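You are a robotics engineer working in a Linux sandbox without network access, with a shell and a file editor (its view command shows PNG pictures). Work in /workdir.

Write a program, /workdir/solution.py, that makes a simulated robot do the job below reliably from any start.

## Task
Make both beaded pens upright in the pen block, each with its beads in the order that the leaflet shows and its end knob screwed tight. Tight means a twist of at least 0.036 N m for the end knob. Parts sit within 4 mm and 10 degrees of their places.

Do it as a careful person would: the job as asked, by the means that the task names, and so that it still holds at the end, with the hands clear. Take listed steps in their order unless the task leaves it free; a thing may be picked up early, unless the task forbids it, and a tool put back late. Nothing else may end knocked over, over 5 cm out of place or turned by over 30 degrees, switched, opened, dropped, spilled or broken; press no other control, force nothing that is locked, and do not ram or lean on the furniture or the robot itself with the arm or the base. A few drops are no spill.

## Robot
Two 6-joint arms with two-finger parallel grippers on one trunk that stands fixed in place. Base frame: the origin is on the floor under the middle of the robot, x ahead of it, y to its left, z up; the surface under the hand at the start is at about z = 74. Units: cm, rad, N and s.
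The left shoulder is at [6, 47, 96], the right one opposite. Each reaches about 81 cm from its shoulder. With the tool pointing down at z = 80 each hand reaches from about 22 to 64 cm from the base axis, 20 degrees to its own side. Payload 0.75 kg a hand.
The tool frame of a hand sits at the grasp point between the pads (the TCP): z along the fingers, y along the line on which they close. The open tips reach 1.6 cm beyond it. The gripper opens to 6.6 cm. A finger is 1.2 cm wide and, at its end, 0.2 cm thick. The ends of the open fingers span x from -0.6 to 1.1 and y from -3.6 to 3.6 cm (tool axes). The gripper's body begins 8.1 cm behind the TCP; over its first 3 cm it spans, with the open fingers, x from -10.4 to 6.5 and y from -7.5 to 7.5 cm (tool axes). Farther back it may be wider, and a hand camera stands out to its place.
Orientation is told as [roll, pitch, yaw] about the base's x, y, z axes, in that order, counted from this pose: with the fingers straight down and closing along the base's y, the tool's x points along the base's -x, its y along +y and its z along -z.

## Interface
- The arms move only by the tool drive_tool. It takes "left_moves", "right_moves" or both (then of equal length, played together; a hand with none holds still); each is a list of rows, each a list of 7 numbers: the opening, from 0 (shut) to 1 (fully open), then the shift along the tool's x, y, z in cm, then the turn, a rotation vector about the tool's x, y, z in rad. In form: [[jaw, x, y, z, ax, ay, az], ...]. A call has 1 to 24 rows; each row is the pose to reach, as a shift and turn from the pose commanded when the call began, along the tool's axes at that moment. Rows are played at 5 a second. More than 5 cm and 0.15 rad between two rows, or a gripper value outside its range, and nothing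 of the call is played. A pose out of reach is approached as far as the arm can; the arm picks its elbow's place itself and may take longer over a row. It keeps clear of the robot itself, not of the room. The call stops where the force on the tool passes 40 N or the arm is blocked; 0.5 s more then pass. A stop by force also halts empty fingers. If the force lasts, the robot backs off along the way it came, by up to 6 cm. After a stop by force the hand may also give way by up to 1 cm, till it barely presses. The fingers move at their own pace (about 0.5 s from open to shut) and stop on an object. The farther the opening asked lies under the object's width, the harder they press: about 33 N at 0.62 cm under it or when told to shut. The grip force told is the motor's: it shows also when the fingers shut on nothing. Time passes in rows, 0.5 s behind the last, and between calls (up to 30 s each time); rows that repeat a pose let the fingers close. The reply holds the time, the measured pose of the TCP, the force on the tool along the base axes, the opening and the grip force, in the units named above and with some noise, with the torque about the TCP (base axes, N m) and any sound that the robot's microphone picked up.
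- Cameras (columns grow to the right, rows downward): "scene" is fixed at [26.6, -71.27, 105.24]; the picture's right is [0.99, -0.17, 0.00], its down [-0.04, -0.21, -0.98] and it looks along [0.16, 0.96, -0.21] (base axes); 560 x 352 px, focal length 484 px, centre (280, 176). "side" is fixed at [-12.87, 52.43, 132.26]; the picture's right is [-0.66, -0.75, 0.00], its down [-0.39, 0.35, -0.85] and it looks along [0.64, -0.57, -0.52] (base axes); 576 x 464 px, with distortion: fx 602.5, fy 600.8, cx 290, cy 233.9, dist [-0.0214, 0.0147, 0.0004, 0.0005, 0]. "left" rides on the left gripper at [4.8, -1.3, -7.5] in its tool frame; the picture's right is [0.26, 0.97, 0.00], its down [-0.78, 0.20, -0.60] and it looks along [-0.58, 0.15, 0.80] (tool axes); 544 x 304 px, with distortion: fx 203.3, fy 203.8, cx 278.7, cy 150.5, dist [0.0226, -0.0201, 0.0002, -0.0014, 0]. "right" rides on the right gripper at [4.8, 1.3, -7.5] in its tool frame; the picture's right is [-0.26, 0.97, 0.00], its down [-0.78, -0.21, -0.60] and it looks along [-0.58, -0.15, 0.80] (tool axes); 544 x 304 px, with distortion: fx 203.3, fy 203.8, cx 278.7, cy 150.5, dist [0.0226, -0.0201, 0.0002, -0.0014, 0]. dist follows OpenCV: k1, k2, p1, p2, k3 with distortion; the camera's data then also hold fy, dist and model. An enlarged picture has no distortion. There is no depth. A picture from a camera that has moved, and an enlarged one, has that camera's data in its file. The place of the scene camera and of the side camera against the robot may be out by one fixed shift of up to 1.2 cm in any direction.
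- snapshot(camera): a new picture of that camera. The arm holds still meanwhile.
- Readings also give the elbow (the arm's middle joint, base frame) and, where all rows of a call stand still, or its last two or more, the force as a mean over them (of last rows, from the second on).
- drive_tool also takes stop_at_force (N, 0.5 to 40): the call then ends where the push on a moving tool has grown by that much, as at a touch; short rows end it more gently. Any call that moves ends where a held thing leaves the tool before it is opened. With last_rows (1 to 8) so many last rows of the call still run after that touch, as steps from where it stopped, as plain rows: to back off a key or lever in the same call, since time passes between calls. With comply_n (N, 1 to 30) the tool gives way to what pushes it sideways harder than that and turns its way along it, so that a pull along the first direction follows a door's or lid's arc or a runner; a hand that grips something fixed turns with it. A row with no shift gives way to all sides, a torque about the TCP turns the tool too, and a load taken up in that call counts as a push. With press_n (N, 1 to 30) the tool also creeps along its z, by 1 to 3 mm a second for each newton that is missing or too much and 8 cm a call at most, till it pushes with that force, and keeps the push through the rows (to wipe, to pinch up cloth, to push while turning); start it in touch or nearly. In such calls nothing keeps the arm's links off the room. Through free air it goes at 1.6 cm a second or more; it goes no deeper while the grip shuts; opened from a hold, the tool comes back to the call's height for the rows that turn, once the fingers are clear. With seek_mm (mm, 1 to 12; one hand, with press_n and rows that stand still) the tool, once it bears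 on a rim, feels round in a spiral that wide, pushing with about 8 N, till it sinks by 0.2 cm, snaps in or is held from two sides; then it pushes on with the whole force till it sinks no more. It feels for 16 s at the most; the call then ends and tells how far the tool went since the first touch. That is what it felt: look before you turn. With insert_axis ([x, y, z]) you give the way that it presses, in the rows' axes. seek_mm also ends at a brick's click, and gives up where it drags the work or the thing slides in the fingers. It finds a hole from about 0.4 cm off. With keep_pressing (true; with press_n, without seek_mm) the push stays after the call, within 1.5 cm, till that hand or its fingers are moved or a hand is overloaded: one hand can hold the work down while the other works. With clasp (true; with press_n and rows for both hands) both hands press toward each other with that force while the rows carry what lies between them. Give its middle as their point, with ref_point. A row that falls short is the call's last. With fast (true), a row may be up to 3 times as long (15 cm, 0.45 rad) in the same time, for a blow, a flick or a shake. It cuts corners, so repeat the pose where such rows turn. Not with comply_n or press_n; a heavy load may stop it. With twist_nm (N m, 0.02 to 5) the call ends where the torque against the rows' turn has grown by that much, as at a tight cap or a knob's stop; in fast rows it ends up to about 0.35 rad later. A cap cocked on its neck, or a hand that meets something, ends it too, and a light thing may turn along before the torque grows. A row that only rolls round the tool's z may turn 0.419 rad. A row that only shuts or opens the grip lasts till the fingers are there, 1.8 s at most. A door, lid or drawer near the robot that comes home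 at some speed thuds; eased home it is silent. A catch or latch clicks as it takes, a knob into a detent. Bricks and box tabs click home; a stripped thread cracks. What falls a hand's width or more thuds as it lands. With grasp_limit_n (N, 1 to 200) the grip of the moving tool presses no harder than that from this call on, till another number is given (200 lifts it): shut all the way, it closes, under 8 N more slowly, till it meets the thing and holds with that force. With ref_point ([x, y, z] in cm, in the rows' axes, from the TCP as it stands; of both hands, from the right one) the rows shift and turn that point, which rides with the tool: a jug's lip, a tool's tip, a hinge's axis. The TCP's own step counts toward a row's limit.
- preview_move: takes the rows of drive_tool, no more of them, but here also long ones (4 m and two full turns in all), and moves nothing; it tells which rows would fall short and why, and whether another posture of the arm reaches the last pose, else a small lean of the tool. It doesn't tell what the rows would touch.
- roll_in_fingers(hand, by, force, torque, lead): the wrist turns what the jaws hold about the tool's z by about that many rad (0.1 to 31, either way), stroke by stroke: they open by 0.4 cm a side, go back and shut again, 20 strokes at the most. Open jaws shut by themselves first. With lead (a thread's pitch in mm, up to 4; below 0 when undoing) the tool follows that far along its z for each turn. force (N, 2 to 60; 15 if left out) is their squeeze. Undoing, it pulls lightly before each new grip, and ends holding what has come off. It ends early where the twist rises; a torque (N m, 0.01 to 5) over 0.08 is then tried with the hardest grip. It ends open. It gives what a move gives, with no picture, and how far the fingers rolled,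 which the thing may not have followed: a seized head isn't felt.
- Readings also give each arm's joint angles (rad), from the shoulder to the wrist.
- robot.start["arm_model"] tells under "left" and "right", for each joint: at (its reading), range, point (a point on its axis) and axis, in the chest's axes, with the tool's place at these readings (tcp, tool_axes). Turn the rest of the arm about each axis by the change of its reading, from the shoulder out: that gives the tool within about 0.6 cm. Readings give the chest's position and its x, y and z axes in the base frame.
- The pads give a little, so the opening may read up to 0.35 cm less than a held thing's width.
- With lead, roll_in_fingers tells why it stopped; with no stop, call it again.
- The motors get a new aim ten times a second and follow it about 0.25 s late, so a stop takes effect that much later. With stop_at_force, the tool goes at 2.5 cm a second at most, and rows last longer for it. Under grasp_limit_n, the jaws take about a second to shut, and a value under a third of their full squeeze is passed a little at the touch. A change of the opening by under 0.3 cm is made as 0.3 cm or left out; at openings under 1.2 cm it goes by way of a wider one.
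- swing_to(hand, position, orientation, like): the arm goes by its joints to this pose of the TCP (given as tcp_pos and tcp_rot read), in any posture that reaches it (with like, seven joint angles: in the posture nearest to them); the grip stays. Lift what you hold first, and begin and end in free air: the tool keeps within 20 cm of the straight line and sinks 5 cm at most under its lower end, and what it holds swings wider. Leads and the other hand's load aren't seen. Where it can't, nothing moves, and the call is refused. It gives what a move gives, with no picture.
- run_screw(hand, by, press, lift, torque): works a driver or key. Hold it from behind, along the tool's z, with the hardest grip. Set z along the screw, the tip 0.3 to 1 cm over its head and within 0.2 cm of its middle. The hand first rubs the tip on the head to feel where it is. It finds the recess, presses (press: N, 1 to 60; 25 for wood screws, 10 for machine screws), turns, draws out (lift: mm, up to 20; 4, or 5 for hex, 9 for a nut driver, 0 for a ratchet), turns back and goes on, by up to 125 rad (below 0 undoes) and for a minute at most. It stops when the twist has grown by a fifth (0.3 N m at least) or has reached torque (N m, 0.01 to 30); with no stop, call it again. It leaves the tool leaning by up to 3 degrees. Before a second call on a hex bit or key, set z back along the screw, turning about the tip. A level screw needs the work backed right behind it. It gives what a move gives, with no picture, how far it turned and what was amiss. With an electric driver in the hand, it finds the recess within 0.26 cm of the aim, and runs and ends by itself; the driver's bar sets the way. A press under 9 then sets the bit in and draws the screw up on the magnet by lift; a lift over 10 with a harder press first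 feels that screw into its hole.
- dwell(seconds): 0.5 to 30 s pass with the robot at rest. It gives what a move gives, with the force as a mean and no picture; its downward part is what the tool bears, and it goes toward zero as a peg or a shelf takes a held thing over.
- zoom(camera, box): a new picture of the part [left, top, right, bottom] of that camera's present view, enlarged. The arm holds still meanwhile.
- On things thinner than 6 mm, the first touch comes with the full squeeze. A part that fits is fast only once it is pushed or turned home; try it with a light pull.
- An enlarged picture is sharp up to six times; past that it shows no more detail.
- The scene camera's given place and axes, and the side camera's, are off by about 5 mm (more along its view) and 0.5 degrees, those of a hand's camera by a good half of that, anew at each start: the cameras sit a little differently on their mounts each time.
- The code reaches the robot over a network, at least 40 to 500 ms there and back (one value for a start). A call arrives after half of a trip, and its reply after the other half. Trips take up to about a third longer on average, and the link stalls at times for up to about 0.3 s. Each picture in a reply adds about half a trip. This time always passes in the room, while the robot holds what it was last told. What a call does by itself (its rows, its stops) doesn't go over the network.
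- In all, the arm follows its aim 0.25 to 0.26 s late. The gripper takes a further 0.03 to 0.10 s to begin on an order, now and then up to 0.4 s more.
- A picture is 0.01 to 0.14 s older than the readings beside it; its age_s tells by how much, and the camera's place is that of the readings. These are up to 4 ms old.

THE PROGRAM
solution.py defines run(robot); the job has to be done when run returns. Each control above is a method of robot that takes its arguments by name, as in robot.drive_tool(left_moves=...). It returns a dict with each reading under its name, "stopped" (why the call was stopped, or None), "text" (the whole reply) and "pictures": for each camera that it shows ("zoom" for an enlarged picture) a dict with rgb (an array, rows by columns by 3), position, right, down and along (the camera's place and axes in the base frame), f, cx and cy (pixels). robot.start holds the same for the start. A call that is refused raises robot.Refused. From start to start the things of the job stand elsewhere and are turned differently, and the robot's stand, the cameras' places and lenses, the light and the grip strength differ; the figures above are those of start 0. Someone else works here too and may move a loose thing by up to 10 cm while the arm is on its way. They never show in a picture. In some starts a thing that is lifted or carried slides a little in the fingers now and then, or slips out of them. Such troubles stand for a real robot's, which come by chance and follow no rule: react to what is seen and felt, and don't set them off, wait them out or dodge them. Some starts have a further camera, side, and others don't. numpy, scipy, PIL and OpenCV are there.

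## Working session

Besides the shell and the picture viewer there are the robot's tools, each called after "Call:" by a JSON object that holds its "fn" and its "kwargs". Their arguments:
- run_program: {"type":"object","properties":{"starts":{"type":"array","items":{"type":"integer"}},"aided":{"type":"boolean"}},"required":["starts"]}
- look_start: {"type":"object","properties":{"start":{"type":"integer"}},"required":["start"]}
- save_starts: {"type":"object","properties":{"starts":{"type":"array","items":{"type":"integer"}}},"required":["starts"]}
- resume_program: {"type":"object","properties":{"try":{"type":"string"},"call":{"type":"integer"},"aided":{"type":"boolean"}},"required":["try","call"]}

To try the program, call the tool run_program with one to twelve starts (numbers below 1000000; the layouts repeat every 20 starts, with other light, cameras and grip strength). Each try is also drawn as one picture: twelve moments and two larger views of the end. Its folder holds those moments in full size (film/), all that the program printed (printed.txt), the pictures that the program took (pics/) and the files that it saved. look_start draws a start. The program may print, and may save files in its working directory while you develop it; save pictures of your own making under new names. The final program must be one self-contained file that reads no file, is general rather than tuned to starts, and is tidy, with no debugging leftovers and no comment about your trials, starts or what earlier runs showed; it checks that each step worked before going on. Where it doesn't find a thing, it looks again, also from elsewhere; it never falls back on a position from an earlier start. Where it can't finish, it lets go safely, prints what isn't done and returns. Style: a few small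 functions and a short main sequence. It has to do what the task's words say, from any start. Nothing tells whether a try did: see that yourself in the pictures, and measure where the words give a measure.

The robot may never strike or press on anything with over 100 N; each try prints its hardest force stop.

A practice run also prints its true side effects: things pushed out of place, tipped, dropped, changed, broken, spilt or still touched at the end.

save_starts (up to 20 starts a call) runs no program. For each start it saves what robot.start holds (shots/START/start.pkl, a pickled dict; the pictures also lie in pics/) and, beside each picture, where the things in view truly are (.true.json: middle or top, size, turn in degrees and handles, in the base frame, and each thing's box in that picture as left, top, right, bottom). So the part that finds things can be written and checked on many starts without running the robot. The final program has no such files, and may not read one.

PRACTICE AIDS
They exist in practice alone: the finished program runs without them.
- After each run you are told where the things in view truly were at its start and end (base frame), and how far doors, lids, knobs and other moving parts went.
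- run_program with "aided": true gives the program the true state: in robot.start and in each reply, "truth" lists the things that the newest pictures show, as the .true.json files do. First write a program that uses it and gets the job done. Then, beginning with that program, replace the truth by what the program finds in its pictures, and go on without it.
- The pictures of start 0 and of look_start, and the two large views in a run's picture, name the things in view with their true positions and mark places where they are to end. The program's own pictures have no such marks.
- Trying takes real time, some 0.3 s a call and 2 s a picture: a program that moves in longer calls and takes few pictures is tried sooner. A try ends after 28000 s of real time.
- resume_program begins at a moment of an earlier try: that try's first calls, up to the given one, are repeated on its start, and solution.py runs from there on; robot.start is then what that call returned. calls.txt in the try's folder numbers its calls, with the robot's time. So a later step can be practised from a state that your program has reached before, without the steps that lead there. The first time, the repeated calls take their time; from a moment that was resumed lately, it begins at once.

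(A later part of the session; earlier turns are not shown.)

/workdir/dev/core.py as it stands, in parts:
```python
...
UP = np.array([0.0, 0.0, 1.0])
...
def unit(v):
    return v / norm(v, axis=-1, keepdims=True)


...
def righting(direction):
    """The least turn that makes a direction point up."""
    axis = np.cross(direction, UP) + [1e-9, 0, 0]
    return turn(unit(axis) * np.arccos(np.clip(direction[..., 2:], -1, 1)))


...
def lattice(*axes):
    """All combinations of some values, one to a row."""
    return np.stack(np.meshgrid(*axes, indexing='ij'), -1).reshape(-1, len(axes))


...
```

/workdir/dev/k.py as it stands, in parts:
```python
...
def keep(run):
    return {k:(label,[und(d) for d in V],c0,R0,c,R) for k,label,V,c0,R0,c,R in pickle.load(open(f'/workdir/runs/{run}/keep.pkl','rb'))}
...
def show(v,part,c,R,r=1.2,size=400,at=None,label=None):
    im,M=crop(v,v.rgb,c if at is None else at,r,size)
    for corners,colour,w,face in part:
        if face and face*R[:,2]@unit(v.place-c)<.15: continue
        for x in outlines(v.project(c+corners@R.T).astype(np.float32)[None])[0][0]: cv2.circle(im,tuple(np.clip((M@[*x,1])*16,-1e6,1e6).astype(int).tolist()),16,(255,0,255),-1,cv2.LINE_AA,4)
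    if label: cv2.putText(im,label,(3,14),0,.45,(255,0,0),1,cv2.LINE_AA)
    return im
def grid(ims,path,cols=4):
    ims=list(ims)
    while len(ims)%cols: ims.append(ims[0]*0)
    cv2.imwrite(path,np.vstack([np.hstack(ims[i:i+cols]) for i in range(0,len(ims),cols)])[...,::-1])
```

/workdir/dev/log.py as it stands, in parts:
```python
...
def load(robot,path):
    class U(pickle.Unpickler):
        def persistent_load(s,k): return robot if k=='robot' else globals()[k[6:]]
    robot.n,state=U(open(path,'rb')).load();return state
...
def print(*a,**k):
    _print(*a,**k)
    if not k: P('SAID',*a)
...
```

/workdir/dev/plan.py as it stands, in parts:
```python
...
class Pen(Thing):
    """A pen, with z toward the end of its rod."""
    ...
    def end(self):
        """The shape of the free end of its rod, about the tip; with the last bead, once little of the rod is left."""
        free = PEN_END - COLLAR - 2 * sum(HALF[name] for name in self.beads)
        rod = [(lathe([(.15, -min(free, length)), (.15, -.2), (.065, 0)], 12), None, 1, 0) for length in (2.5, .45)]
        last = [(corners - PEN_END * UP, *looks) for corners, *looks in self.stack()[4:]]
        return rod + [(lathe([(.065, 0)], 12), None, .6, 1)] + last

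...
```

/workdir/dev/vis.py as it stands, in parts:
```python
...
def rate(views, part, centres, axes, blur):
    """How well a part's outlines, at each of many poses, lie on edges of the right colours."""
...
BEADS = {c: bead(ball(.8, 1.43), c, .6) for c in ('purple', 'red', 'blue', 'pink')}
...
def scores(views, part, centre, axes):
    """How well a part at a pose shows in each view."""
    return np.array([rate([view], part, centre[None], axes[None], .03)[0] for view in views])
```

```bash
cd /workdir; sed -n 1,92p runs/045_start30/log.txt | cut -c1-240
```

```text
   0 == 1 t=0 g
  50 survey 24
  50   stock [54.6  5.2 77.8] pink [44. 25. 76.] teal [44. 20. 76.] purple [33.  2. 75.] green [47. -8. 75.] red [ 31. -20.  75.] blue [33. -6. 75.] pink [ 37. -22.  75.] orange [ 56. -18.  76.] yellow [60. -8. 75.] gold [ 51. -13.  75.] go
  50 == 2 t=79 level_with_block
  55   #0 find_hole [54.76  9.12 77.55] moved [ 0.09 -0.08 -0.25] tilt 0 sc [0.81 0.86]
  55 == 15 t=120 stand_pen teal pen
  59   #2 examine_pen [43.51 19.62 76.24] moved [-0.19  0.02  0.04] tilt 91 sc [1.09 1.03]
  65   sunk True None n 4 -0.4 0.1 4.7 -0.8 | -0.3 0.2 2.2 -0.5 | end [ 0.25 -0.06  0.64] f -0.5
  66   grip l [44.88 19.66 77.09] lean 0.20 w 1.05 F [-5.5  4.6  2.3]
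  67   picked teal pen [-1.51  0.    0.56]
  72   #4 find_hole [54.76  1.14 77.81] moved [0.14 0.02 0.01] tilt 0 sc [0.85 0.83]
  73   #6 held hold [-1.49  0.08  0.58] was [-1.51  0.    0.56] turned 0.6 sc 0.85 w 1.05
  75   #7 held hold [-1.52  0.05  0.61] was [-1.49  0.08  0.58] turned 1.0 sc 0.93 w 1.05
  89   sunk True teal pen n 13 -0.3 -0.1 4.1 -0.5 | 0.1 0.1 2.0 -1.0 | 0.2 -0.5 0.2 0.1 | -0.0 -0.1 -2.8 -0.4 | end [  0.17   0.44 -31.46] f 0.5
  89   release teal pen [54.73  1.21 82.81] l [53.86  1.5  81.45] lean 1.36 w 1.05 F [-4.4  6.6  6.4]
  92   #8 leave_standing [54.63  1.24 82.74] moved [-0.1   0.02 -0.01] tilt 1 sc [1.07]
  92 == 16 t=179 stand_pen pink pen
  96   #9 examine_pen [43.34 25.25 76.25] moved [-0.17  0.21  0.05] tilt 90 sc [0.95 1.01]
 103   sunk True None n 4 -0.2 0.3 3.6 -1.5 | -0.1 0.1 1.9 -0.9 | end [ 0.29 -0.33  0.75] f -1.6
 104   grip l [44.69 25.26 77.12] lean 0.20 w 1.05 F [ 0.8 -0.4  4.5]
 105   picked pink pen [-1.5   0.    0.58]
 110   #11 find_hole [54.72  9.12 77.78] moved [-0.18 -0.05 -0.02] tilt 0 sc [0.87 0.85]
 111   #13 held hold [-1.49  0.02  0.59] was [-1.5   0.    0.58] turned 1.2 sc 0.98 w 1.05
 113   #14 held hold [-1.5   0.04  0.59] was [-1.49  0.02  0.59] turned 0.3 sc 1.04 w 1.05
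 125   sunk True pink pen n 11 1.2 1.1 5.2 -0.6 | -0.3 -0.5 2.8 -1.0 | -0.7 -0.5 -0.5 -0.0 | 0.3 0.9 -3.5 -0.8 | end [ -0.05   0.15 -30.51] f -0.4
 125   release pink pen [54.72  9.09 82.88] l [53.87  9.23 81.52] lean 1.39 w 1.05 F [-4.9  5.4  5.6]
 128   #15 leave_standing [54.57  9.23 82.75] moved [-0.15  0.14 -0.  ] tilt 1 sc [1.13]
 128 == 17 t=240 thread pink pen
 132   #16 purple [33.51  1.61 74.76] moved [-0.  0.  0.] tilt 0 sc [0.87 0.9 ] body [0.44 0.48]
 139   sunk True None n 5 1.1 -0.2 4.1 -0.5 | -0.3 -0.6 2.6 -1.0 | -0.4 -0.3 2.2 -0.5 | end [ 0.28  0.52 -0.64] f -0.7
 140   grip l [33.29  1.63 76.  ] lean 0.45 w 1.53 F [-1.   0.5  2.4]
 141   picked purple bead [0.35 0.   1.2 ]
 146   #18 held hold [0.35 0.   1.2 ] was [0.35 0.   1.2 ] turned 0.0 sc 0.84 w 1.53
 146   #19 hover_over_rod [54.49  8.72 90.83] moved [-0.68  0.05 -0.07] tilt 1 sc [0.76 0.42]
 154   sunk True purple bead n 7 -0.1 0.4 3.4 -0.8 | 0.1 0.2 1.4 -1.0 | 0.5 -0.2 0.5 -1.1 | -0.1 0.3 -2.8 -1.4 | end [-0.25  0.4  -5.58] f -1.2
 156   release purple bead [54.35  8.85 84.47] l [54.18  8.95 85.71] lean 0.44 w 1.53 F [-2.4  0.1  3.2]
 159   #21 seat [54.56  9.08 83.74] moved [ 0.21  0.23 -0.03] tilt 0 sc [0.15] False bare 0.20 filled []
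 164   #22 seat [54.91  9.06 83.83] moved [ 0.2  -0.06 -0.01] tilt 0 sc [0.12 0.16] False bare 0.18 filled []
 164 SAID the purple bead is not on its pen
 164 RECOVER
 213 survey 24
 213   stock [54.65  5.12 77.8 ] pink [55.  9. 83.] standing teal [55.  1. 83.] standing purple [40. 11. 75.] green [47. -8. 75.] red [ 31. -20.  75.] blue [33. -6. 75.] pink [ 37. -22.  75.] orange [ 56. -19.  76.] yellow [60. -9. 75.] gol
 218   #24 purple [39.57 11.44 74.75] moved [ 0. -0.  0.] tilt 0 sc [0.91 0.93] body [0.47 0.48]
 225   sunk True None n 4 -0.9 -0.3 5.2 -1.2 | 0.3 -0.5 3.2 -0.6 | end [0.25 0.04 1.2 ] f 0.0
 226   grip l [39.79 11.54 76.23] lean 0.45 w 1.53 F [-4.3  2.5  3.2]
 227   picked purple bead [0.46 0.   1.42]
 232   #26 held hold [ 0.44 -0.    1.41] was [0.46 0.   1.42] turned 0.0 sc 0.87 w 1.53
 232   #27 hover_over_rod [55.49  8.4  90.84] moved [ 0.01 -0.   -0.01] tilt 2 sc [0.67 0.51]
 248   sunk False purple bead n 15 0.9 -0.6 -0.7 0.4 | 0.6 -0.4 -0.7 0.4 | 0.7 -0.2 -0.7 1.4 | 0.2 0.1 -0.7 1.7 | 0.3 -0.0 -0.7 3.1 | 0.2 0.2 -1.4 3.4 | end [ 0.84 -0.49 -1.67] f 5.4
 254   #29 held hold [ 0.43 -0.01  1.41] was [ 0.44 -0.    1.41] turned 0.0 sc 0.85 w 1.53
 254   #30 hover_over_rod [54.84  8.86 90.93] moved [-0.    0.   -0.02] tilt 1 sc [0.67 0.51]
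 263   sunk True purple bead n 8 -0.4 -0.1 4.9 -2.2 | -0.5 0.1 3.8 -0.1 | 0.1 -0.1 0.5 -0.4 | 0.6 -0.1 0.2 -2.3 | -0.5 0.4 -3.3 -2.3 | 0.4 -0.3 -3.1 -0.7 | end [-0.35  0.27 -6.7 ] f -2.2
 265   release purple bead [54.43  8.77 84.61] l [54.24  8.89 86.07] lean 0.45 w 1.53 F [-0.2 -0.5  4.2]
 268   #32 seat [54.48  9.03 83.83] moved [ 0.05  0.26 -0.04] tilt 0 sc [0.15] False bare 0.20 filled []
 273   #33 seat [54.91  9.01 83.81] moved [ 0.19 -0.1  -0.03] tilt 0 sc [0.12 0.15] False bare 0.18 filled []
 273 SAID the purple bead is not on its pen
 273 RECOVER
 322 survey 24
 322   stock [54.65  5.12 77.8 ] pink [55.  9. 83.] standing teal [55.  1. 83.] standing purple [52.  8. 79.] green [47. -8. 75.] red [ 31. -20.  75.] blue [33. -6. 75.] pink [ 37. -22.  75.] orange [ 56. -19.  76.] yellow [60. -8. 75.] gol
 327   #35 purple [52.54  8.51 78.51] moved [-0. -0.  0.] tilt 0 sc [0.95 0.93] body [0.5  0.49]
 333   sunk True None n 4 0.3 -1.0 5.0 -0.2 | -0.3 0.1 2.4 -0.1 | end [-0.68  0.99 -1.01] f 0.4
 334   grip l [51.71  8.43 79.56] lean 0.90 w 1.5 F [-6.6  6.9  4.5]
 335   picked purple bead [0.31 0.   1.31]
 340   #37 held hold [ 0.31 -0.    1.31] was [0.31 0.   1.31] turned 0.0 sc 0.37 w 1.5
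 340   #38 hover_over_rod [55.5   8.64 90.88] moved [ 0.   -0.    0.03] tilt 3 sc [0.59 0.78]
 349   sunk True purple bead n 8 0.1 -0.3 3.6 -0.4 | 0.6 -0.8 2.8 -2.1 | 0.6 -0.7 2.6 -1.6 | 0.1 -0.3 1.9 -2.5 | -0.4 0.6 -1.0 -3.5 | end [ 0.08 -0.17 -5.67] f -1.3
 351   release purple bead [54.81  9.21 84.66] l [53.98  9.06 85.7 ] lean 0.91 w 1.46 F [ 1.2 -1.5  3.1]
 354   #40 seat [55.11  9.35 83.83] moved [0.3  0.14 0.01] tilt 0 sc [0.54] True bare 0.23 filled [1.0]
 355 == 18 t=670 thread teal pen
 360   #41 yellow [60.42 -8.45 74.69] moved [ 0.02 -0.01  0.09] tilt 0 sc [1.05 1.02] body [0.61 0.55]
 366   sunk True None n 4 -0.6 -0.6 3.9 -0.1 | -0.7 -0.5 1.3 -0.8 | end [ 0.17 -0.12 -0.78] f -0.2
 367   grip r [60.08 -8.64 75.91] lean 0.59 w 1.63 F [-11.5  -6.3   4.2]
 368   picked yellow bead [0.37 0.   1.22]
 373   #43 held hold [0.33 0.01 1.21] was [0.37 0.   1.22] turned 0.0 sc 0.92 w 1.63
 373   #44 hover_over_rod [54.74  1.29 90.85] moved [-0.01 -0.01 -0.1 ] tilt 0 sc [0.75 0.76]
 380   sunk True yellow bead n 6 -0.4 -0.6 5.4 -2.5 | 0.2 -0.3 2.5 -2.1 | -0.4 -0.2 -1.7 -2.4 | end [-0.35  0.04 -6.93] f -2.2
 382   release yellow bead [54.6   1.26 84.9 ] r [54.34  0.95 86.08] lean 0.60 w 1.63 F [1.  1.4 3.9]
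 385   #46 seat [54.73  1.29 83.91] moved [0.13 0.02 0.09] tilt 0 sc [0.63] True bare 0.23 filled [0.97]
 386 == 19 t=719 thread pink pen
 390   #47 gold [ 50.52 -12.39  75.8 ] moved [ 0.01 -0.    0.02] tilt 0 sc [1.08 1.09] body [0.57 0.6 ]
 398   sunk True None n 6 -0.2 0.0 5.9 0.2 | 0.6 0.3 2.6 -0.3 | 1.1 0.4 1.6 -1.8 | 0.9 0.4 1.2 -1.9 | end [0.02 0.31 0.54] f -1.5
 399   grip r [ 50.47 -13.14  76.91] lean 0.91 w 1.36 F [-3.4  0.   3.6]
 400   picked gold bead [0.4  0.   1.28]
 405   #49 held hold [0.43 0.57 1.38] was [0.4  0.   1.28] turned 13.6 sc 0.47 w 1.36
 405   #50 hover_over_rod [54.87  9.25 90.83] moved [-0.   -0.   -0.07] tilt 1 sc [0.52 0.76]
 405 SAID the right arm cannot reach [54.9  8.4 94.2]
 405 RECOVER
 455 survey 24
 455   stock [54.65  5.12 77.8 ] pink [55.  9. 83.] standing teal [55.  1. 83.] standing green [47. -8. 75.] red [ 31. -20.  75.] blue [33. -6. 75.] pink [ 37. -22.  75.] orange [ 56. -19.  76.] gold None gold [ 40. -12.  76.] white [ 28. -
 460   sunk True gold bead n 3 0.9 -0.8 3.6 0.0 | end [ 0.74 -1.13  0.73] f -0.5
 460   release gold bead [37.67 -0.91 74.77] r [37.11 -1.48 76.11] lean 0.67 w 1.36 F [ -4.3 -11.5   3.9]
 467   #52 gold [37.11 -1.39 74.55] moved [0.   0.02 0.01] tilt 0 sc [0.99 0.89] body [0.46 0.41]
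```

```bash
cd /workdir; cat dev/tiles.py dev/k.py; ls runs/045_start30 | head -50
```

```text
import sys,cv2,numpy as np
# usage: _v.py out run:k0-k1 ...   tiles from sheets
T=[]
for a in sys.argv[1:]:
    run,r=a.split(':')
    for part in r.split(','):
        lo,hi=(list(map(int,part.split('-')))*2)[:2] if '-' in part else (int(part),)*2
        for k in range(lo,hi+1):
            im=cv2.imread(f'/workdir/runs/{run}/sheet{k//30}.jpg');i,j=divmod(k%30,5);T.append(im[i*182:(i+1)*182,j*326:(j+1)*326])
while len(T)%4:T.append(T[0]*0)
cv2.imwrite('/workdir/v/t.jpg',np.vstack([np.hstack(T[i:i+4]) for i in range(0,len(T),4)]))
# helpers to look at keep.pkl
import os;os.environ['PARTS']='core vis map plan act'
exec(open('/workdir/dev/off.py').read())
def und(d):
    v=View.__new__(View);v.__dict__.update(d);v.cache={};v.rgb=cv2.imdecode(d['jpg'],1);return v
def keep(run):
    return {k:(label,[und(d) for d in V],c0,R0,c,R) for k,label,V,c0,R0,c,R in pickle.load(open(f'/workdir/runs/{run}/keep.pkl','rb'))}
def crop(v,im,c,r=1.2,size=400):
    p=v.project(c)[0];h=int(r*v.f/norm(c-v.place));M=np.array([[size/2/h,0,size/2-p[0]*size/2/h],[0,size/2/h,size/2-p[1]*size/2/h]])
    return cv2.warpAffine(im,M,(size,size),flags=cv2.INTER_CUBIC),M
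def show(v,part,c,R,r=1.2,size=400,at=None,label=None):
    im,M=crop(v,v.rgb,c if at is None else at,r,size)
    for corners,colour,w,face in part:
        if face and face*R[:,2]@unit(v.place-c)<.15: continue
        for x in outlines(v.project(c+corners@R.T).astype(np.float32)[None])[0][0]: cv2.circle(im,tuple(np.clip((M@[*x,1])*16,-1e6,1e6).astype(int).tolist()),16,(255,0,255),-1,cv2.LINE_AA,4)
    if label: cv2.putText(im,label,(3,14),0,.45,(255,0,0),1,cv2.LINE_AA)
    return im
def grid(ims,path,cols=4):
    ims=list(ims)
    while len(ims)%cols: ims.append(ims[0]*0)
    cv2.imwrite(path,np.vstack([np.hstack(ims[i:i+cols]) for i in range(0,len(ims),cols)])[...,::-1])
calls.txt
ck_1.pkl
ck_15.pkl
ck_16.pkl
ck_17.pkl
ck_18.pkl
ck_19.pkl
ck_2.pkl
ck_20.pkl
ck_21.pkl
ck_22.pkl
ck_23.pkl
ck_24.pkl
ck_25.pkl
ck_26.pkl
ck_27.pkl
ck_28.pkl
ck_29.pkl
ck_30.pkl
film
film.png
keep.pkl
log.txt
pics
printed.txt
sheet0.jpg
sheet1.jpg
sheet2.jpg
sheet3.jpg
sheet4.jpg
solution.py
```

```bash
cd /workdir; cat > dev/_v.py <<'E'
exec(open('/workdir/dev/k.py').read())
ims=[]
for run,ks,beads in (('045_start30',[19,27,30,38],[]),('045_start21',[74],['purple','gold','white'])):
    K=keep(run)
    for k in ks:
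        l,V,c0,R0,c,R=K[k];print(k,l,[(v.place-c).round(1) for v in V])
        for v in V: ims.append(show(v,Pen('pink',beads=beads).end(),c,R,1.6,380,label=f'{run[-2:]} {k}'))
grid(ims,'/workdir/v/t.jpg',4)
E
dev/py dev/_v.py
```

```text
19 hover_over_rod [array([ 0.1, 11.1, 10.6]), array([-7.5,  2.6,  8.7])]
27 hover_over_rod [array([-1. , 11.3, 10.4]), array([-8.3,  3.1,  8.8])]
30 hover_over_rod [array([-0.2, 11.1, 10.6]), array([-7.6,  2.6,  8.8])]
38 hover_over_rod [array([-5.3,  8.5, 12.1]), array([-10.3,  -2.8,   5. ])]
74 hover_over_rod [array([ -0.1, -11.8,   8.6]), array([-9.2, -0. ,  4.6])]
```

View /workdir/v/t.jpg

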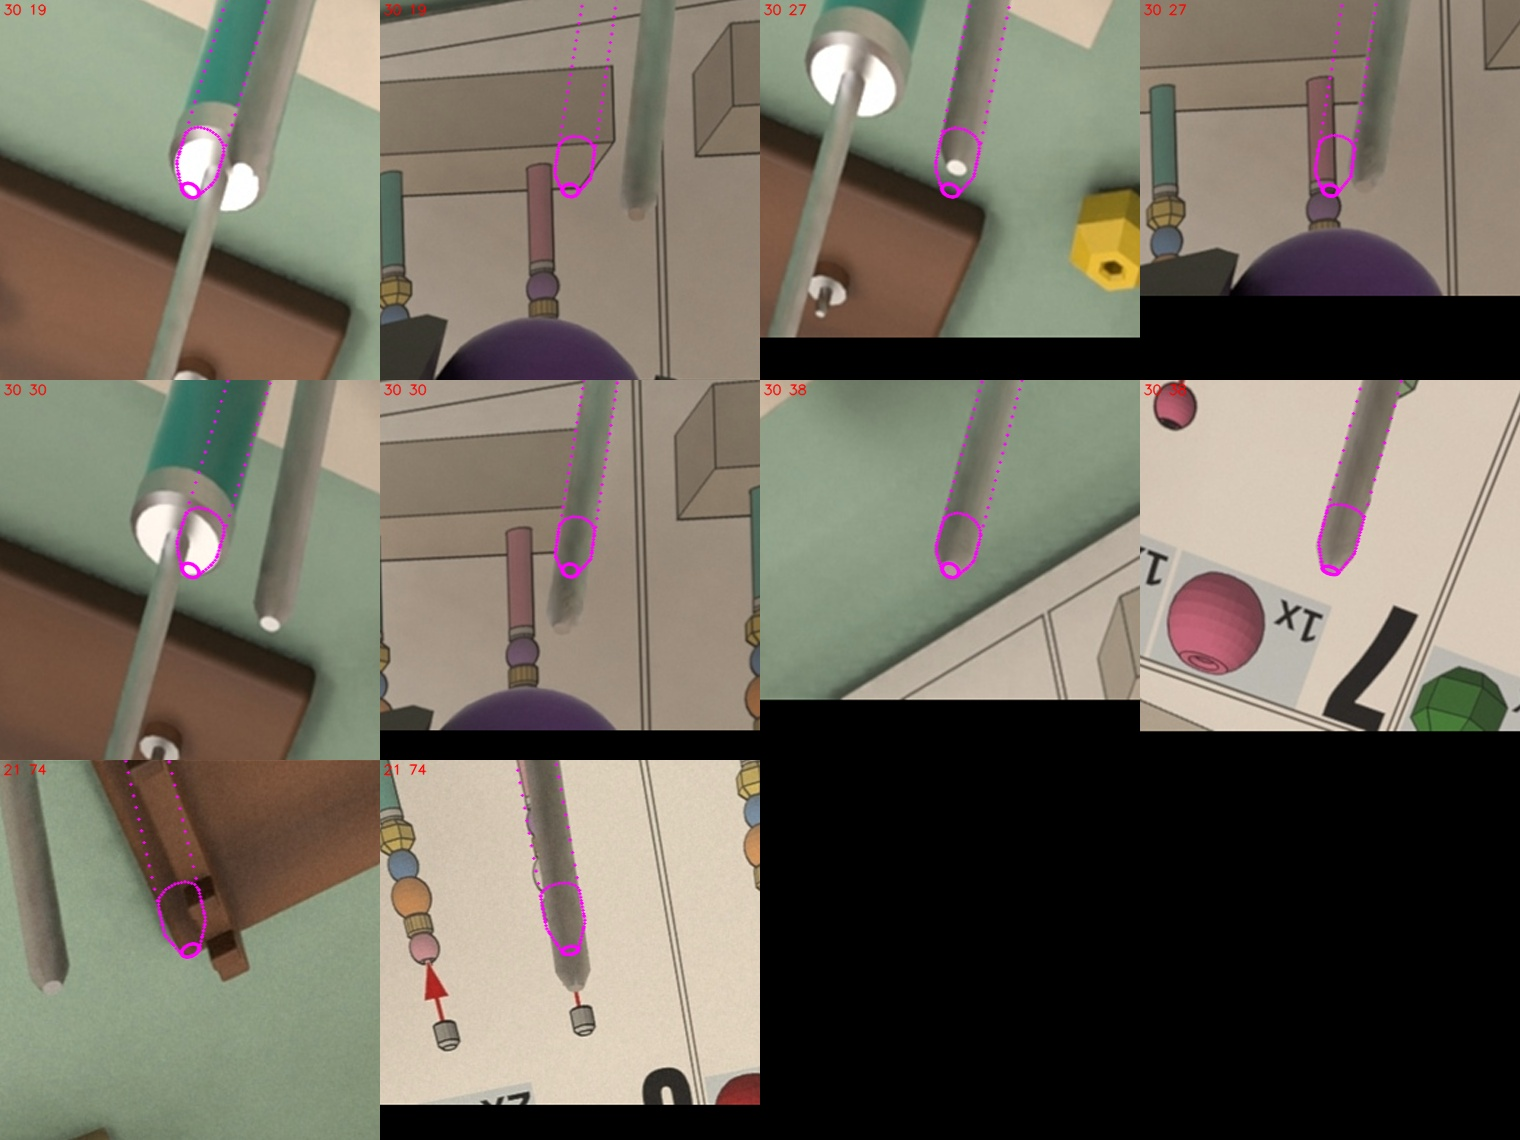

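```bash
cd /workdir; cat > dev/_v.py <<'E'
exec(open('/workdir/dev/k.py').read())
import re,time
ims=[]
for run,ks,beads in (('045_start30',[19,27,30,38],[]),('045_start21',[74],['purple','gold','white'])):
    K=keep(run)
    for k in ks:
        l,V,c0,R0,c,R=K[k]
        shape=Pen('pink',beads=beads).end()
        mid=np.array([54.72,9.12,90.9]) if '30' in run else np.array([49.14,1.69,90.9])
        a=np.arange(-1.1,1.11,.04)
        G=mid+lattice(a,a,[0])
        ax=righting(unit(G-(mid-15*UP))).transpose(0,2,1)
        t=time.time()
        for blur in (.05,.03):
            S=rate(V,shape,G,ax,blur).reshape(len(a),-1).astype(np.float32)
            pk=sorted(map(tuple,np.argwhere(S>=cv2.dilate(S,np.ones((7,7))))),key=lambda p:-S[p])[:3]
            print(k,blur,'found',(c-mid).round(2),scores(V,shape,c,R).round(2),[(a[list(p)].round(2),round(float(S[p]),2)) for p in pk],round(time.time()-t,1))
E
dev/py dev/_v.py
```

```text
19 0.05 found [-0.23 -0.4  -0.07] [0.76 0.42] [(array([-0.26,  0.18]), 0.65), (array([-0.26, -0.38]), 0.63), (array([-0.06,  0.1 ]), 0.62)] 0.3
19 0.03 found [-0.23 -0.4  -0.07] [0.76 0.42] [(array([-0.26,  0.18]), 0.55), (array([-0.02,  0.1 ]), 0.54), (array([ 1.1 , -1.02]), 0.51)] 0.6
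27 0.05 found [ 0.77 -0.72 -0.06] [0.67 0.51] [(array([ 0.74, -0.42]), 0.72), (array([ 0.74, -0.7 ]), 0.66), (array([ 0.42, -0.58]), 0.64)] 0.3
27 0.03 found [ 0.77 -0.72 -0.06] [0.67 0.51] [(array([ 0.74, -0.42]), 0.66), (array([ 0.74, -0.66]), 0.55), (array([ 1.02, -0.9 ]), 0.54)] 0.5
30 0.05 found [ 0.12 -0.26  0.03] [0.67 0.5 ] [(array([ 0.74, -0.46]), 0.7), (array([ 0.5 , -0.66]), 0.67), (array([ 0.18, -0.3 ]), 0.66)] 0.3
30 0.03 found [ 0.12 -0.26  0.03] [0.67 0.5 ] [(array([ 0.78, -0.5 ]), 0.62), (array([ 0.14, -0.26]), 0.56), (array([ 0.5 , -0.66]), 0.54)] 0.5
38 0.05 found [ 0.78 -0.48 -0.02] [0.58 0.78] [(array([ 0.78, -0.46]), 0.71), (array([-0.26,  1.06]), 0.5), (array([ 1.1 , -0.42]), 0.5)] 0.3
38 0.03 found [ 0.78 -0.48 -0.02] [0.58 0.78] [(array([ 0.78, -0.46]), 0.65), (array([ 1.1 , -0.42]), 0.42), (array([-0.34,  1.06]), 0.4)] 0.5
74 0.05 found [-0.32 -0.69  0.13] [0.67 0.6 ] [(array([ 0.66, -0.74]), 0.75), (array([-0.26, -0.7 ]), 0.69), (array([-0.5, -0.7]), 0.65)] 0.3
74 0.03 found [-0.32 -0.69  0.13] [0.67 0.6 ] [(array([ 0.7, -0.7]), 0.68), (array([-0.26, -0.7 ]), 0.58), (array([-0.54, -0.66]), 0.53)] 0.6
```

```bash
cd /workdir; grep -h "held hold" runs/045_start*/log.txt | awk '{ $1=""; print }' | python3 -c "
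import sys,re
import numpy as np
for l in sys.stdin:
    m=re.findall(r'\[([^\]]*)\]',l);a,b=[np.array(x.split(),float) for x in m[:2]];t=float(re.search(r'turned (\S+)',l).group(1));s=float(re.search(r'sc (\S+)',l).group(1))
    if np.abs(a-b).max()>.1 or t>3 or s<.5: print(l.strip())
"; grep -n "held hold" runs/045_start*/log.txt | grep -E "sc 0\.[0-4]" | cut -d' ' -f1-8; cat > dev/_v.py <<'E'
exec(open('/workdir/dev/k.py').read())
ims=[]
K=keep('045_start30')
for k,n in ((49,'gold'),(37,'purple')):
    l,V,c0,R0,c,R=K[k]
    for v in V: ims+=[show(v,BEADS[n],c,R,1.6,380,label=f'{k}'),show(v,BEADS[n],c0,R0,1.6,380,at=c,label=f'{k} prior')]
grid(ims,'/workdir/v/t.jpg',4)
E
dev/py dev/_v.py
```

```text
#81 held hold [0.34 0.02 1.26] was [0.46 0. 1.39] turned 0.0 sc 0.66 w 1.63
#107 held hold [-1.7 0.04 0.41] was [-1.54 0. 0.54] turned 1.1 sc 1.15 w 1.06
#10 held hold [-1.28 0.02 0.63] was [-1.4 0.04 0.52] turned 0.8 sc 1.0 w 1.06
#70 held hold [ 0.64 -0.01 1.43] was [0.54 0. 1.29] turned 0.0 sc 0.93 w 1.62
#107 held hold [-1.48 0.01 0.4 ] was [-1.37 -0.03 0.47] turned 0.9 sc 0.9 w 1.06
#45 held hold [0.43 0. 1.26] was [0.41 0. 1.25] turned 0.0 sc 0.34 w 1.94
#95 held hold [-1.46 0.04 0.5 ] was [-1.63 0.04 0.39] turned 0.8 sc 1.0 w 1.06
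#103 held hold [-1.59 0.03 0.52] was [-1.49 0. 0.58] turned 1.8 sc 1.08 w 1.06
#105 held hold [0.04 0.02 1.21] was [0.04 0. 1.21] turned 0.0 sc 0.47 w 1.16
#116 held hold [-1.55 0.09 0.57] was [-1.44 0.02 0.66] turned 2.7 sc 0.95 w 1.06
#9 held hold [-1.45 0.03 0.55] was [-1.52 0.06 0.44] turned 2.5 sc 0.94 w 1.07
#20 held hold [ 0.46 -0.01 1.29] was [0.46 0. 1.29] turned 0.0 sc 0.41 w 1.51
#94 held hold [-1.53 0.01 0.18] was [-1.36 0. 0.27] turned 0.1 sc 0.85 w 1.07
#110 held hold [-1.77 -0.01 0.16] was [-1.45 0. 0.37] turned 1.7 sc 0.94 w 1.05
#112 held hold [0.08 0.01 1.41] was [0.12 0. 1.43] turned 0.0 sc 0.45 w 1.14
#37 held hold [ 0.31 -0. 1.31] was [0.31 0. 1.31] turned 0.0 sc 0.37 w 1.5
#49 held hold [0.43 0.57 1.38] was [0.4 0. 1.28] turned 13.6 sc 0.47 w 1.36
#111 held hold [-1.69 -0.01 0.47] was [-1.56 -0.04 0.51] turned 0.5 sc 0.99 w 1.04
runs/045_start26/log.txt:80: 309   #45 held hold [0.43
runs/045_start26/log.txt:205: 713   #105 held hold [0.04
runs/045_start27/log.txt:39: 174   #20 held hold [
runs/045_start27/log.txt:220: 822   #112 held hold [0.08
runs/045_start30/log.txt:64: 340   #37 held hold [
runs/045_start30/log.txt:84: 405   #49 held hold [0.43
```

View /workdir/v/t.jpg

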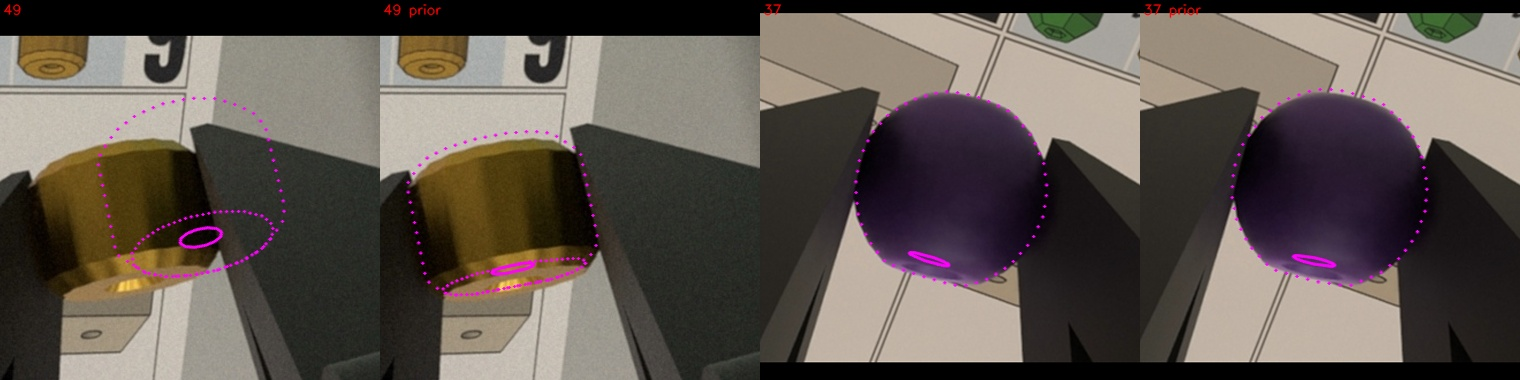

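```bash
cd /workdir; grep -h "sunk" runs/045_start*/log.txt | python3 -c "
import sys,re,collections
D=collections.defaultdict(list)
for l in sys.stdin:
    m=re.search(r'sunk (\w+) (.*?) n (\d+)',l);k=m.group(2).split()[-1];D[k].append(int(m.group(3))*(1 if m.group(1)=='True' else -1))
for k,v in D.items(): print(k,sorted(v))
"; grep -h "sunk" runs/045_start*/log.txt | grep -E " n (1[3-9]|[23][0-9]) " | cut -c1-230; grep -h -E "filled \[|creep" runs/045_start*/log.txt | grep -v seat | cut -c1-100 | tr '\n' ';'
```

```text
None [-4, 3, 3, 3, 3, 3, 3, 3, 3, 3, 3, 4, 4, 4, 4, 4, 4, 4, 4, 4, 4, 4, 4, 4, 4, 4, 4, 4, 4, 4, 4, 4, 4, 4, 4, 4, 4, 4, 4, 4, 4, 4, 4, 4, 4, 4, 4, 4, 4, 4, 4, 4, 4, 4, 4, 4, 4, 4, 4, 4, 4, 4, 4, 4, 4, 4, 4, 4, 4, 4, 4, 4, 4, 4, 4, 4, 4, 4, 4, 4, 4, 5, 5, 5, 5, 5, 5, 5, 5, 5, 5, 5, 5, 5, 5, 5, 5, 5, 5, 5, 5, 5, 5, 5, 5, 5, 5, 5, 5, 5, 5, 5, 5, 6, 6, 6, 6, 6, 6, 6, 6, 7, 8, 8]
pen [-30, -30, -30, -30, -30, -30, -30, 3, 11, 12, 12, 12, 12, 12, 12, 12, 12, 13, 13, 13, 13, 13, 13, 13, 13, 14, 14, 16, 18, 22]
bead [-15, -11, 3, 4, 4, 4, 4, 4, 4, 4, 4, 4, 5, 5, 5, 5, 5, 5, 6, 6, 6, 6, 6, 6, 6, 6, 6, 6, 6, 6, 6, 6, 7, 7, 7, 7, 7, 7, 7, 7, 7, 7, 7, 7, 7, 7, 7, 7, 7, 7, 7, 8, 8, 8, 8, 8, 8, 8, 8, 8, 8, 8, 8, 8, 8, 8, 8, 8, 8, 8, 9, 9, 9, 9, 9, 9, 10, 10, 10, 13]
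knob [-13, -12, -12, -12, -12, -11, -11, -11, -11, -6, 4, 4, 4, 4, 4, 5, 5, 10, 10]
  96   sunk True teal pen n 16 0.5 0.2 4.0 -0.3 | 1.0 -0.2 2.0 -1.0 | 1.0 -0.4 2.0 -2.3 | 0.3 -0.1 1.6 -3.0 | 0.4 0.3 0.1 0.6 | 0.7 0.5 -3.4 0.5 | end [ -0.64   0.53 -30.08] f 0.5
 152   sunk False pink pen n 30 -0.5 -0.9 1.5 -4.2 | -0.4 -1.1 1.8 -5.9 | 0.8 0.5 1.6 -4.4 | 0.7 0.8 1.6 -4.2 | -0.6 0.2 1.5 -4.6 | -0.1 1.4 -1.7 -0.2 | end [-0.6  -0.62 -7.58] f 0.1
 225   sunk True pink pen n 13 0.5 0.5 2.1 -0.4 | 0.8 0.7 0.2 -0.1 | 1.3 0.3 0.0 -0.7 | 2.0 -0.7 0.3 0.2 | -1.7 -3.1 -0.5 -2.3 | -0.5 0.3 -2.5 -2.6 | end [ -0.3    0.01 -29.61] f -1.7
 402   sunk True gold bead n 13 0.3 0.3 3.1 -1.5 | 0.4 0.5 2.8 -2.9 | -0.5 0.2 -0.5 -3.8 | -1.8 1.3 -3.3 -2.8 | 1.0 1.1 -2.5 -0.5 | 0.8 0.6 -3.3 -1.8 | end [-0.67 -0.61 -8.59] f -2.7
1085   sunk True teal pen n 13 1.0 0.3 4.8 -1.5 | 0.1 -0.3 2.3 -1.3 | -1.2 -0.5 -0.5 -1.1 | 1.1 0.7 -2.4 -0.7 | 1.6 0.7 -2.3 -2.0 | end [  0.37   0.6  -29.59] f -0.6
 105   sunk False teal pen n 30 0.3 -2.3 5.1 -6.8 | 0.7 1.1 3.6 -6.1 | 0.3 1.0 4.0 -5.4 | -0.8 0.3 3.8 -5.2 | 0.0 -0.0 0.6 -0.5 | -0.2 -0.3 -1.5 -1.3 | end [ -0.4    0.22 -19.01] f -0.4
 180   sunk True teal pen n 14 0.2 -0.1 4.6 -0.4 | -0.1 -0.6 2.0 -0.0 | 0.2 -0.7 -0.5 -0.5 | 0.8 -1.2 -1.0 -0.1 | 0.7 -1.0 -1.3 -1.9 | -0.5 0.0 -2.9 -1.9 | end [  0.24   0.6  -29.69] f 0.5
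 121   sunk True teal pen n 22 0.1 0.2 4.5 -5.1 | 0.3 0.0 4.7 -4.6 | -0.6 -0.8 3.3 -5.9 | 0.7 -0.7 4.3 -0.3 | -1.1 1.2 0.2 -0.4 | -1.2 0.7 -2.2 0.0 | end [  0.2    0.08 -30.6 ] f -0.4
 651   sunk True pink pen n 13 0.1 -0.1 5.6 -0.8 | -0.5 -0.2 0.5 -0.4 | 0.6 0.6 -1.0 -0.8 | -0.1 0.1 -2.2 -3.6 | -0.2 0.0 -2.6 -3.8 | end [ -0.16   0.07 -30.37] f -0.5
 834   sunk False teal pen n 30 0.2 0.2 2.2 -5.2 | 0.3 0.4 2.7 -4.6 | -0.5 -0.3 1.9 -6.3 | -0.4 -0.3 2.1 -4.1 | -0.4 0.1 2.3 -3.6 | 0.0 0.0 2.5 -3.3 | end [0.06 0.05 2.72] f -3.6
 913   sunk True teal pen n 18 -0.1 0.4 4.2 -0.6 | 0.4 0.3 2.1 -0.5 | 0.4 0.2 -0.3 -0.5 | 0.2 0.2 -2.1 -0.2 | 0.3 0.1 -2.6 -0.5 | end [  0.36   0.2  -31.13] f 2.3
 111   sunk True teal pen n 13 0.1 -0.1 4.6 -0.8 | -0.1 0.5 2.7 -0.7 | 0.7 -0.1 2.1 -0.3 | 0.6 0.3 -0.9 -0.2 | -0.5 -0.5 -2.9 -0.5 | end [  0.36  -0.04 -30.19] f -0.1
 151   sunk True pink pen n 13 -0.3 -0.5 4.5 -1.1 | -0.1 -0.3 2.2 -1.0 | 0.6 -0.3 1.5 -0.2 | 0.3 -0.2 -0.4 -0.8 | 0.2 -0.2 -2.2 -0.6 | end [ -0.04   0.47 -30.77] f -0.2
 675   sunk False knob n 13 -0.2 0.0 0.8 -3.3 | 0.7 0.6 -0.1 0.2 | 0.4 0.7 -0.5 -0.8 | 0.1 0.5 -1.2 -0.1 | 0.0 0.6 -1.8 0.9 | -0.4 0.3 -2.7 2.2 | end [ 0.03  0.41 -4.2 ] f 3.6
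 782   sunk False pink pen n 30 -0.6 1.2 0.9 -0.7 | 0.2 0.4 0.8 -1.0 | 0.5 -0.4 0.0 -0.9 | 0.5 0.2 -1.1 -1.1 | end [  0.18   0.05 -28.95] f 2.1
  89   sunk True teal pen n 13 -0.3 -0.1 4.1 -0.5 | 0.1 0.1 2.0 -1.0 | 0.2 -0.5 0.2 0.1 | -0.0 -0.1 -2.8 -0.4 | end [  0.17   0.44 -31.46] f 0.5
 248   sunk False purple bead n 15 0.9 -0.6 -0.7 0.4 | 0.6 -0.4 -0.7 0.4 | 0.7 -0.2 -0.7 1.4 | 0.2 0.1 -0.7 1.7 | 0.3 -0.0 -0.7 3.1 | 0.2 0.2 -1.4 3.4 | end [ 0.84 -0.49 -1.67] f 5.4
 950   sunk False pink pen n 30 0.0 -0.0 2.0 -4.3 | 0.1 -0.0 2.3 -3.9 | 0.2 0.2 2.2 -4.0 | -0.3 0.0 1.9 -5.7 | 0.0 -0.4 1.7 -1.1 | 0.4 -0.4 0.7 -0.8 | end [-0.57  0.23 -2.86] f -1.1
1040   sunk False pink pen n 30 -1.4 1.2 2.4 -1.1 | 0.1 -0.0 3.3 -0.6 | -0.2 0.4 1.0 -0.6 | 0.6 -0.8 -1.5 -0.1 | 0.7 -1.1 -1.2 -2.7 | -0.0 0.0 -2.1 -3.4 | end [  0.05  -0.2  -28.19] f -6.8
1209   sunk True teal pen n 13 0.6 0.8 4.8 -1.1 | 0.1 -0.4 2.8 -1.2 | -0.1 -0.1 0.2 -0.7 | -0.3 -0.6 -2.8 -0.8 | end [  0.92   0.44 -31.71] f 0.3
 130   sunk False teal pen n 30 -0.0 -0.6 -0.4 -4.1 | -0.0 -0.2 -0.6 -5.0 | -0.1 0.2 -0.7 -5.5 | -0.1 0.3 -0.6 -4.3 | -0.1 0.3 -0.5 -4.1 | -0.1 0.0 -0.4 -3.8 | end [-0.1   0.15 -0.44] f -3.6
 203   sunk True teal pen n 13 0.0 0.3 3.6 -1.1 | 0.3 0.1 1.7 -0.5 | 0.5 -0.1 -0.6 -0.1 | 0.4 -0.3 -1.9 -0.6 | end [ -0.27   0.14 -31.36] f 0.1
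 242   sunk True pink pen n 14 0.2 0.2 4.5 -0.6 | 0.1 0.6 1.6 -1.3 | -0.3 -0.5 0.1 -0.2 | 0.5 -0.2 -1.8 -0.3 | 0.4 -0.0 -3.3 -0.6 | end [ -0.7    1.16 -31.53] f 1.3
 810   creep [-0.18  0.04  1.13]; 836   creep [ 0.05  0.22 -0.12]; 974   creep [-0.14 -0.13  0.61];1000   creep [-0.27 -0.08 -1.61];1092   filled [0.74, 0.68, 0.78, 0.89, 0.83];1095   filled [0.92, 0.75, 0.96, 0.7, 0.16]; 771   creep [-0.02  0.23  0.7 ]; 791   creep [ 0.08 -0.01 -0.19]; 937   creep [-0.5   0.12  0.41]; 963   creep [ 0.03  0.04 -0.18];1048   filled [0.75, 0.62, 0.9, 0.94, 0.75];1050   filled [0.89, 0.76, 0.98, 0.84, 0.84]; 543   creep [ 0.   -0.22  0.79]; 570   creep [-0.01  0.1  -0.22]; 712   creep [-0.22 -0.22  0.6 ]; 739   creep [-0. -0.  0.]; 918   filled [0.84, 0.66, 0.66, 0.9, 0.0]; 970   filled [0.76, 0.62, 0.7, 0.85, 0.59]; 972   filled [0.91, 0.82, 0.94, 0.83, 0.52]; 660   creep [-0.12  0.11  0.75]; 687   creep [-0.17  0.03 -0.31]; 821   creep [ 0.05 -0.3   0.51]; 847   creep [-0.2   0.07 -0.08]; 929   filled [0.74, 0.64, 0.75, 0.95, 0.73]; 932   filled [0.94, 0.73, 0.94, 0.85, 0.36]; 829   creep [-0.15  0.28  1.49]; 854   creep [0.49 0.07 0.31];1102   creep [-0.06  0.15  1.4 ];1127   creep [ 0.11  0.08 -0.2 ];1214   filled [0.79, 0.68, 0.9, 0.98, 0.77];1216   filled [0.96, 0.78, 0.97, 0.82, 0.78]; 610   creep [-0.57  0.11  0.99]; 635   creep [ 0.22  0.13 -0.32]; 754   creep [-0.16 -0.18  0.59]; 780   creep [-0.2  -0.06 -0.3 ]; 860   filled [0.72, 0.55, 0.73, 0.74, 0.67]; 863   filled [0.9, 0.8, 0.94, 0.77, 0.76];
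```

View /workdir/start0/pics/000_scene.png

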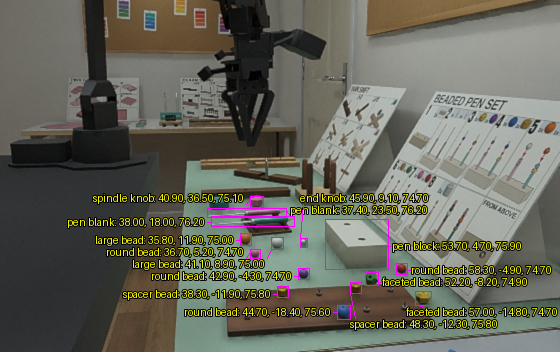

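```bash
cd /workdir; ls shots/0 shots/0/pics; python3 -c "
import json,glob
for f in glob.glob('shots/0/pics/*scene*.true.json'):
    d=json.load(open(f));print(json.dumps(d)[:2500])
"; ls runs/045_start21/film; cat runs/045_start21/printed.txt
```

```text
shots/0:
pics
start.pkl

shots/0/pics:
000_left.json
000_left.png
000_left.true.json
000_right.json
000_right.png
000_right.true.json
000_scene.json
000_scene.png
000_scene.true.json
000_side.json
000_side.png
000_side.true.json
{"time_s": 0.0, "things": [{"name": "pen block", "centre": [53.7, 4.7, 75.9], "size": [14.0, 6.6, 3.8], "yaw": 89.0, "tilt": 0, "foot_top_z": [74.0, 77.8], "box": [325, 219, 388, 269]}, {"name": "round bead", "centre": [42.9, -4.3, 74.7], "size": [1.7, 1.7, 1.4], "yaw": -89.0, "tilt": 0, "foot_top_z": [74.0, 75.4], "box": [298, 268, 309, 279]}, {"name": "spacer bead", "centre": [38.3, -11.9, 75.8], "size": [1.5, 1.5, 1.0], "yaw": -93.0, "tilt": 0, "foot_top_z": [75.3, 76.3], "box": [277, 286, 288, 297]}, {"name": "large bead", "centre": [41.1, 8.9, 75.0], "size": [2.2, 2.2, 1.9], "yaw": 41.0, "tilt": 0, "foot_top_z": [74.0, 75.9], "box": [271, 237, 283, 249]}, {"name": "faceted bead", "centre": [52.2, -8.2, 74.9], "size": [1.7, 2.0, 1.5], "yaw": 163.0, "tilt": 133, "foot_top_z": [73.4, 76.3], "box": [365, 272, 378, 285]}, {"name": "round bead", "centre": [58.3, -4.9, 74.7], "size": [1.7, 1.7, 1.4], "yaw": -77.0, "tilt": 0, "foot_top_z": [74.0, 75.4], "box": [396, 263, 407, 274]}, {"name": "pen blank", "centre": [37.4, 23.5, 76.2], "size": [1.2, 1.2, 16.3], "yaw": -84.0, "tilt": 90, "foot_top_z": [75.4, 77.0], "box": [207, 208, 286, 217]}, {"name": "faceted bead", "centre": [57.0, -14.8, 74.7], "size": [1.7, 2.0, 1.5], "yaw": 14.0, "tilt": 0, "foot_top_z": [74.0, 75.5], "box": [415, 291, 431, 305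]}, {"name": "round bead", "centre": [44.7, -18.4, 75.6], "size": [1.7, 1.7, 1.4], "yaw": 156.0, "tilt": 0, "foot_top_z": [74.9, 76.3], "box": [337, 305, 350, 319]}, {"name": "large bead", "centre": [35.8, 11.9, 75.0], "size": [2.2, 2.2, 1.9], "yaw": -59.0, "tilt": 0, "foot_top_z": [74.0, 75.9], "box": [240, 233, 251, 245]}, {"name": "spacer bead", "centre": [48.3, -12.3, 75.8], "size": [1.5, 1.5, 1.0], "yaw": -93.0, "tilt": 0, "foot_top_z": [75.3, 76.3], "box": [350, 282, 361, 293]}, {"name": "round bead", "centre": [36.7, 5.2, 74.7], "size": [1.7, 1.7, 1.4], "yaw": -139.0, "tilt": 0, "foot_top_z": [74.0, 75.4], "box": [250, 249, 260, 258]}, {"name": "pen blank", "centre": [38.0, 18.0, 76.2], "size": [1.2, 1.2, 16.3], "yaw": -84.0, "tilt": 90, "foot_top_z": [75.4, 77.0], "box": [211, 216, 294, 226]}, {"name": "end knob", "centre": [54.0, 16.0, 74.7], "size": [1.3, 1.3, 1.4], "yaw": 14.0, "tilt": 0, "foot_top_z": [74.0, 75.4]}, {"name": "end knob", "centre": [45.9, 9.1, 74.7], "size": [1.3, 1.3, 1.4], "yaw": -143.0, "tilt": 0, "foot_top_z": [74.0, 75.4], "box": [300, 238, 307, 247]}, {"name": "spindle knob", "centre": [40.9, 36.5, 75.1], "size": [3.1, 3.1, 2.2], "ya
00_0s.png
01_54s.png
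02_128s.png
03_205s.png
04_291s.png
05_479s.png
06_699s.png
07_1012s.png
08_1182s.png
09_1476s.png
10_1729s.png
11_2090s.png
the pink pen does not go into its hole
the green bead is not on its pen
The pink pen is made.
The teal pen is made.
```

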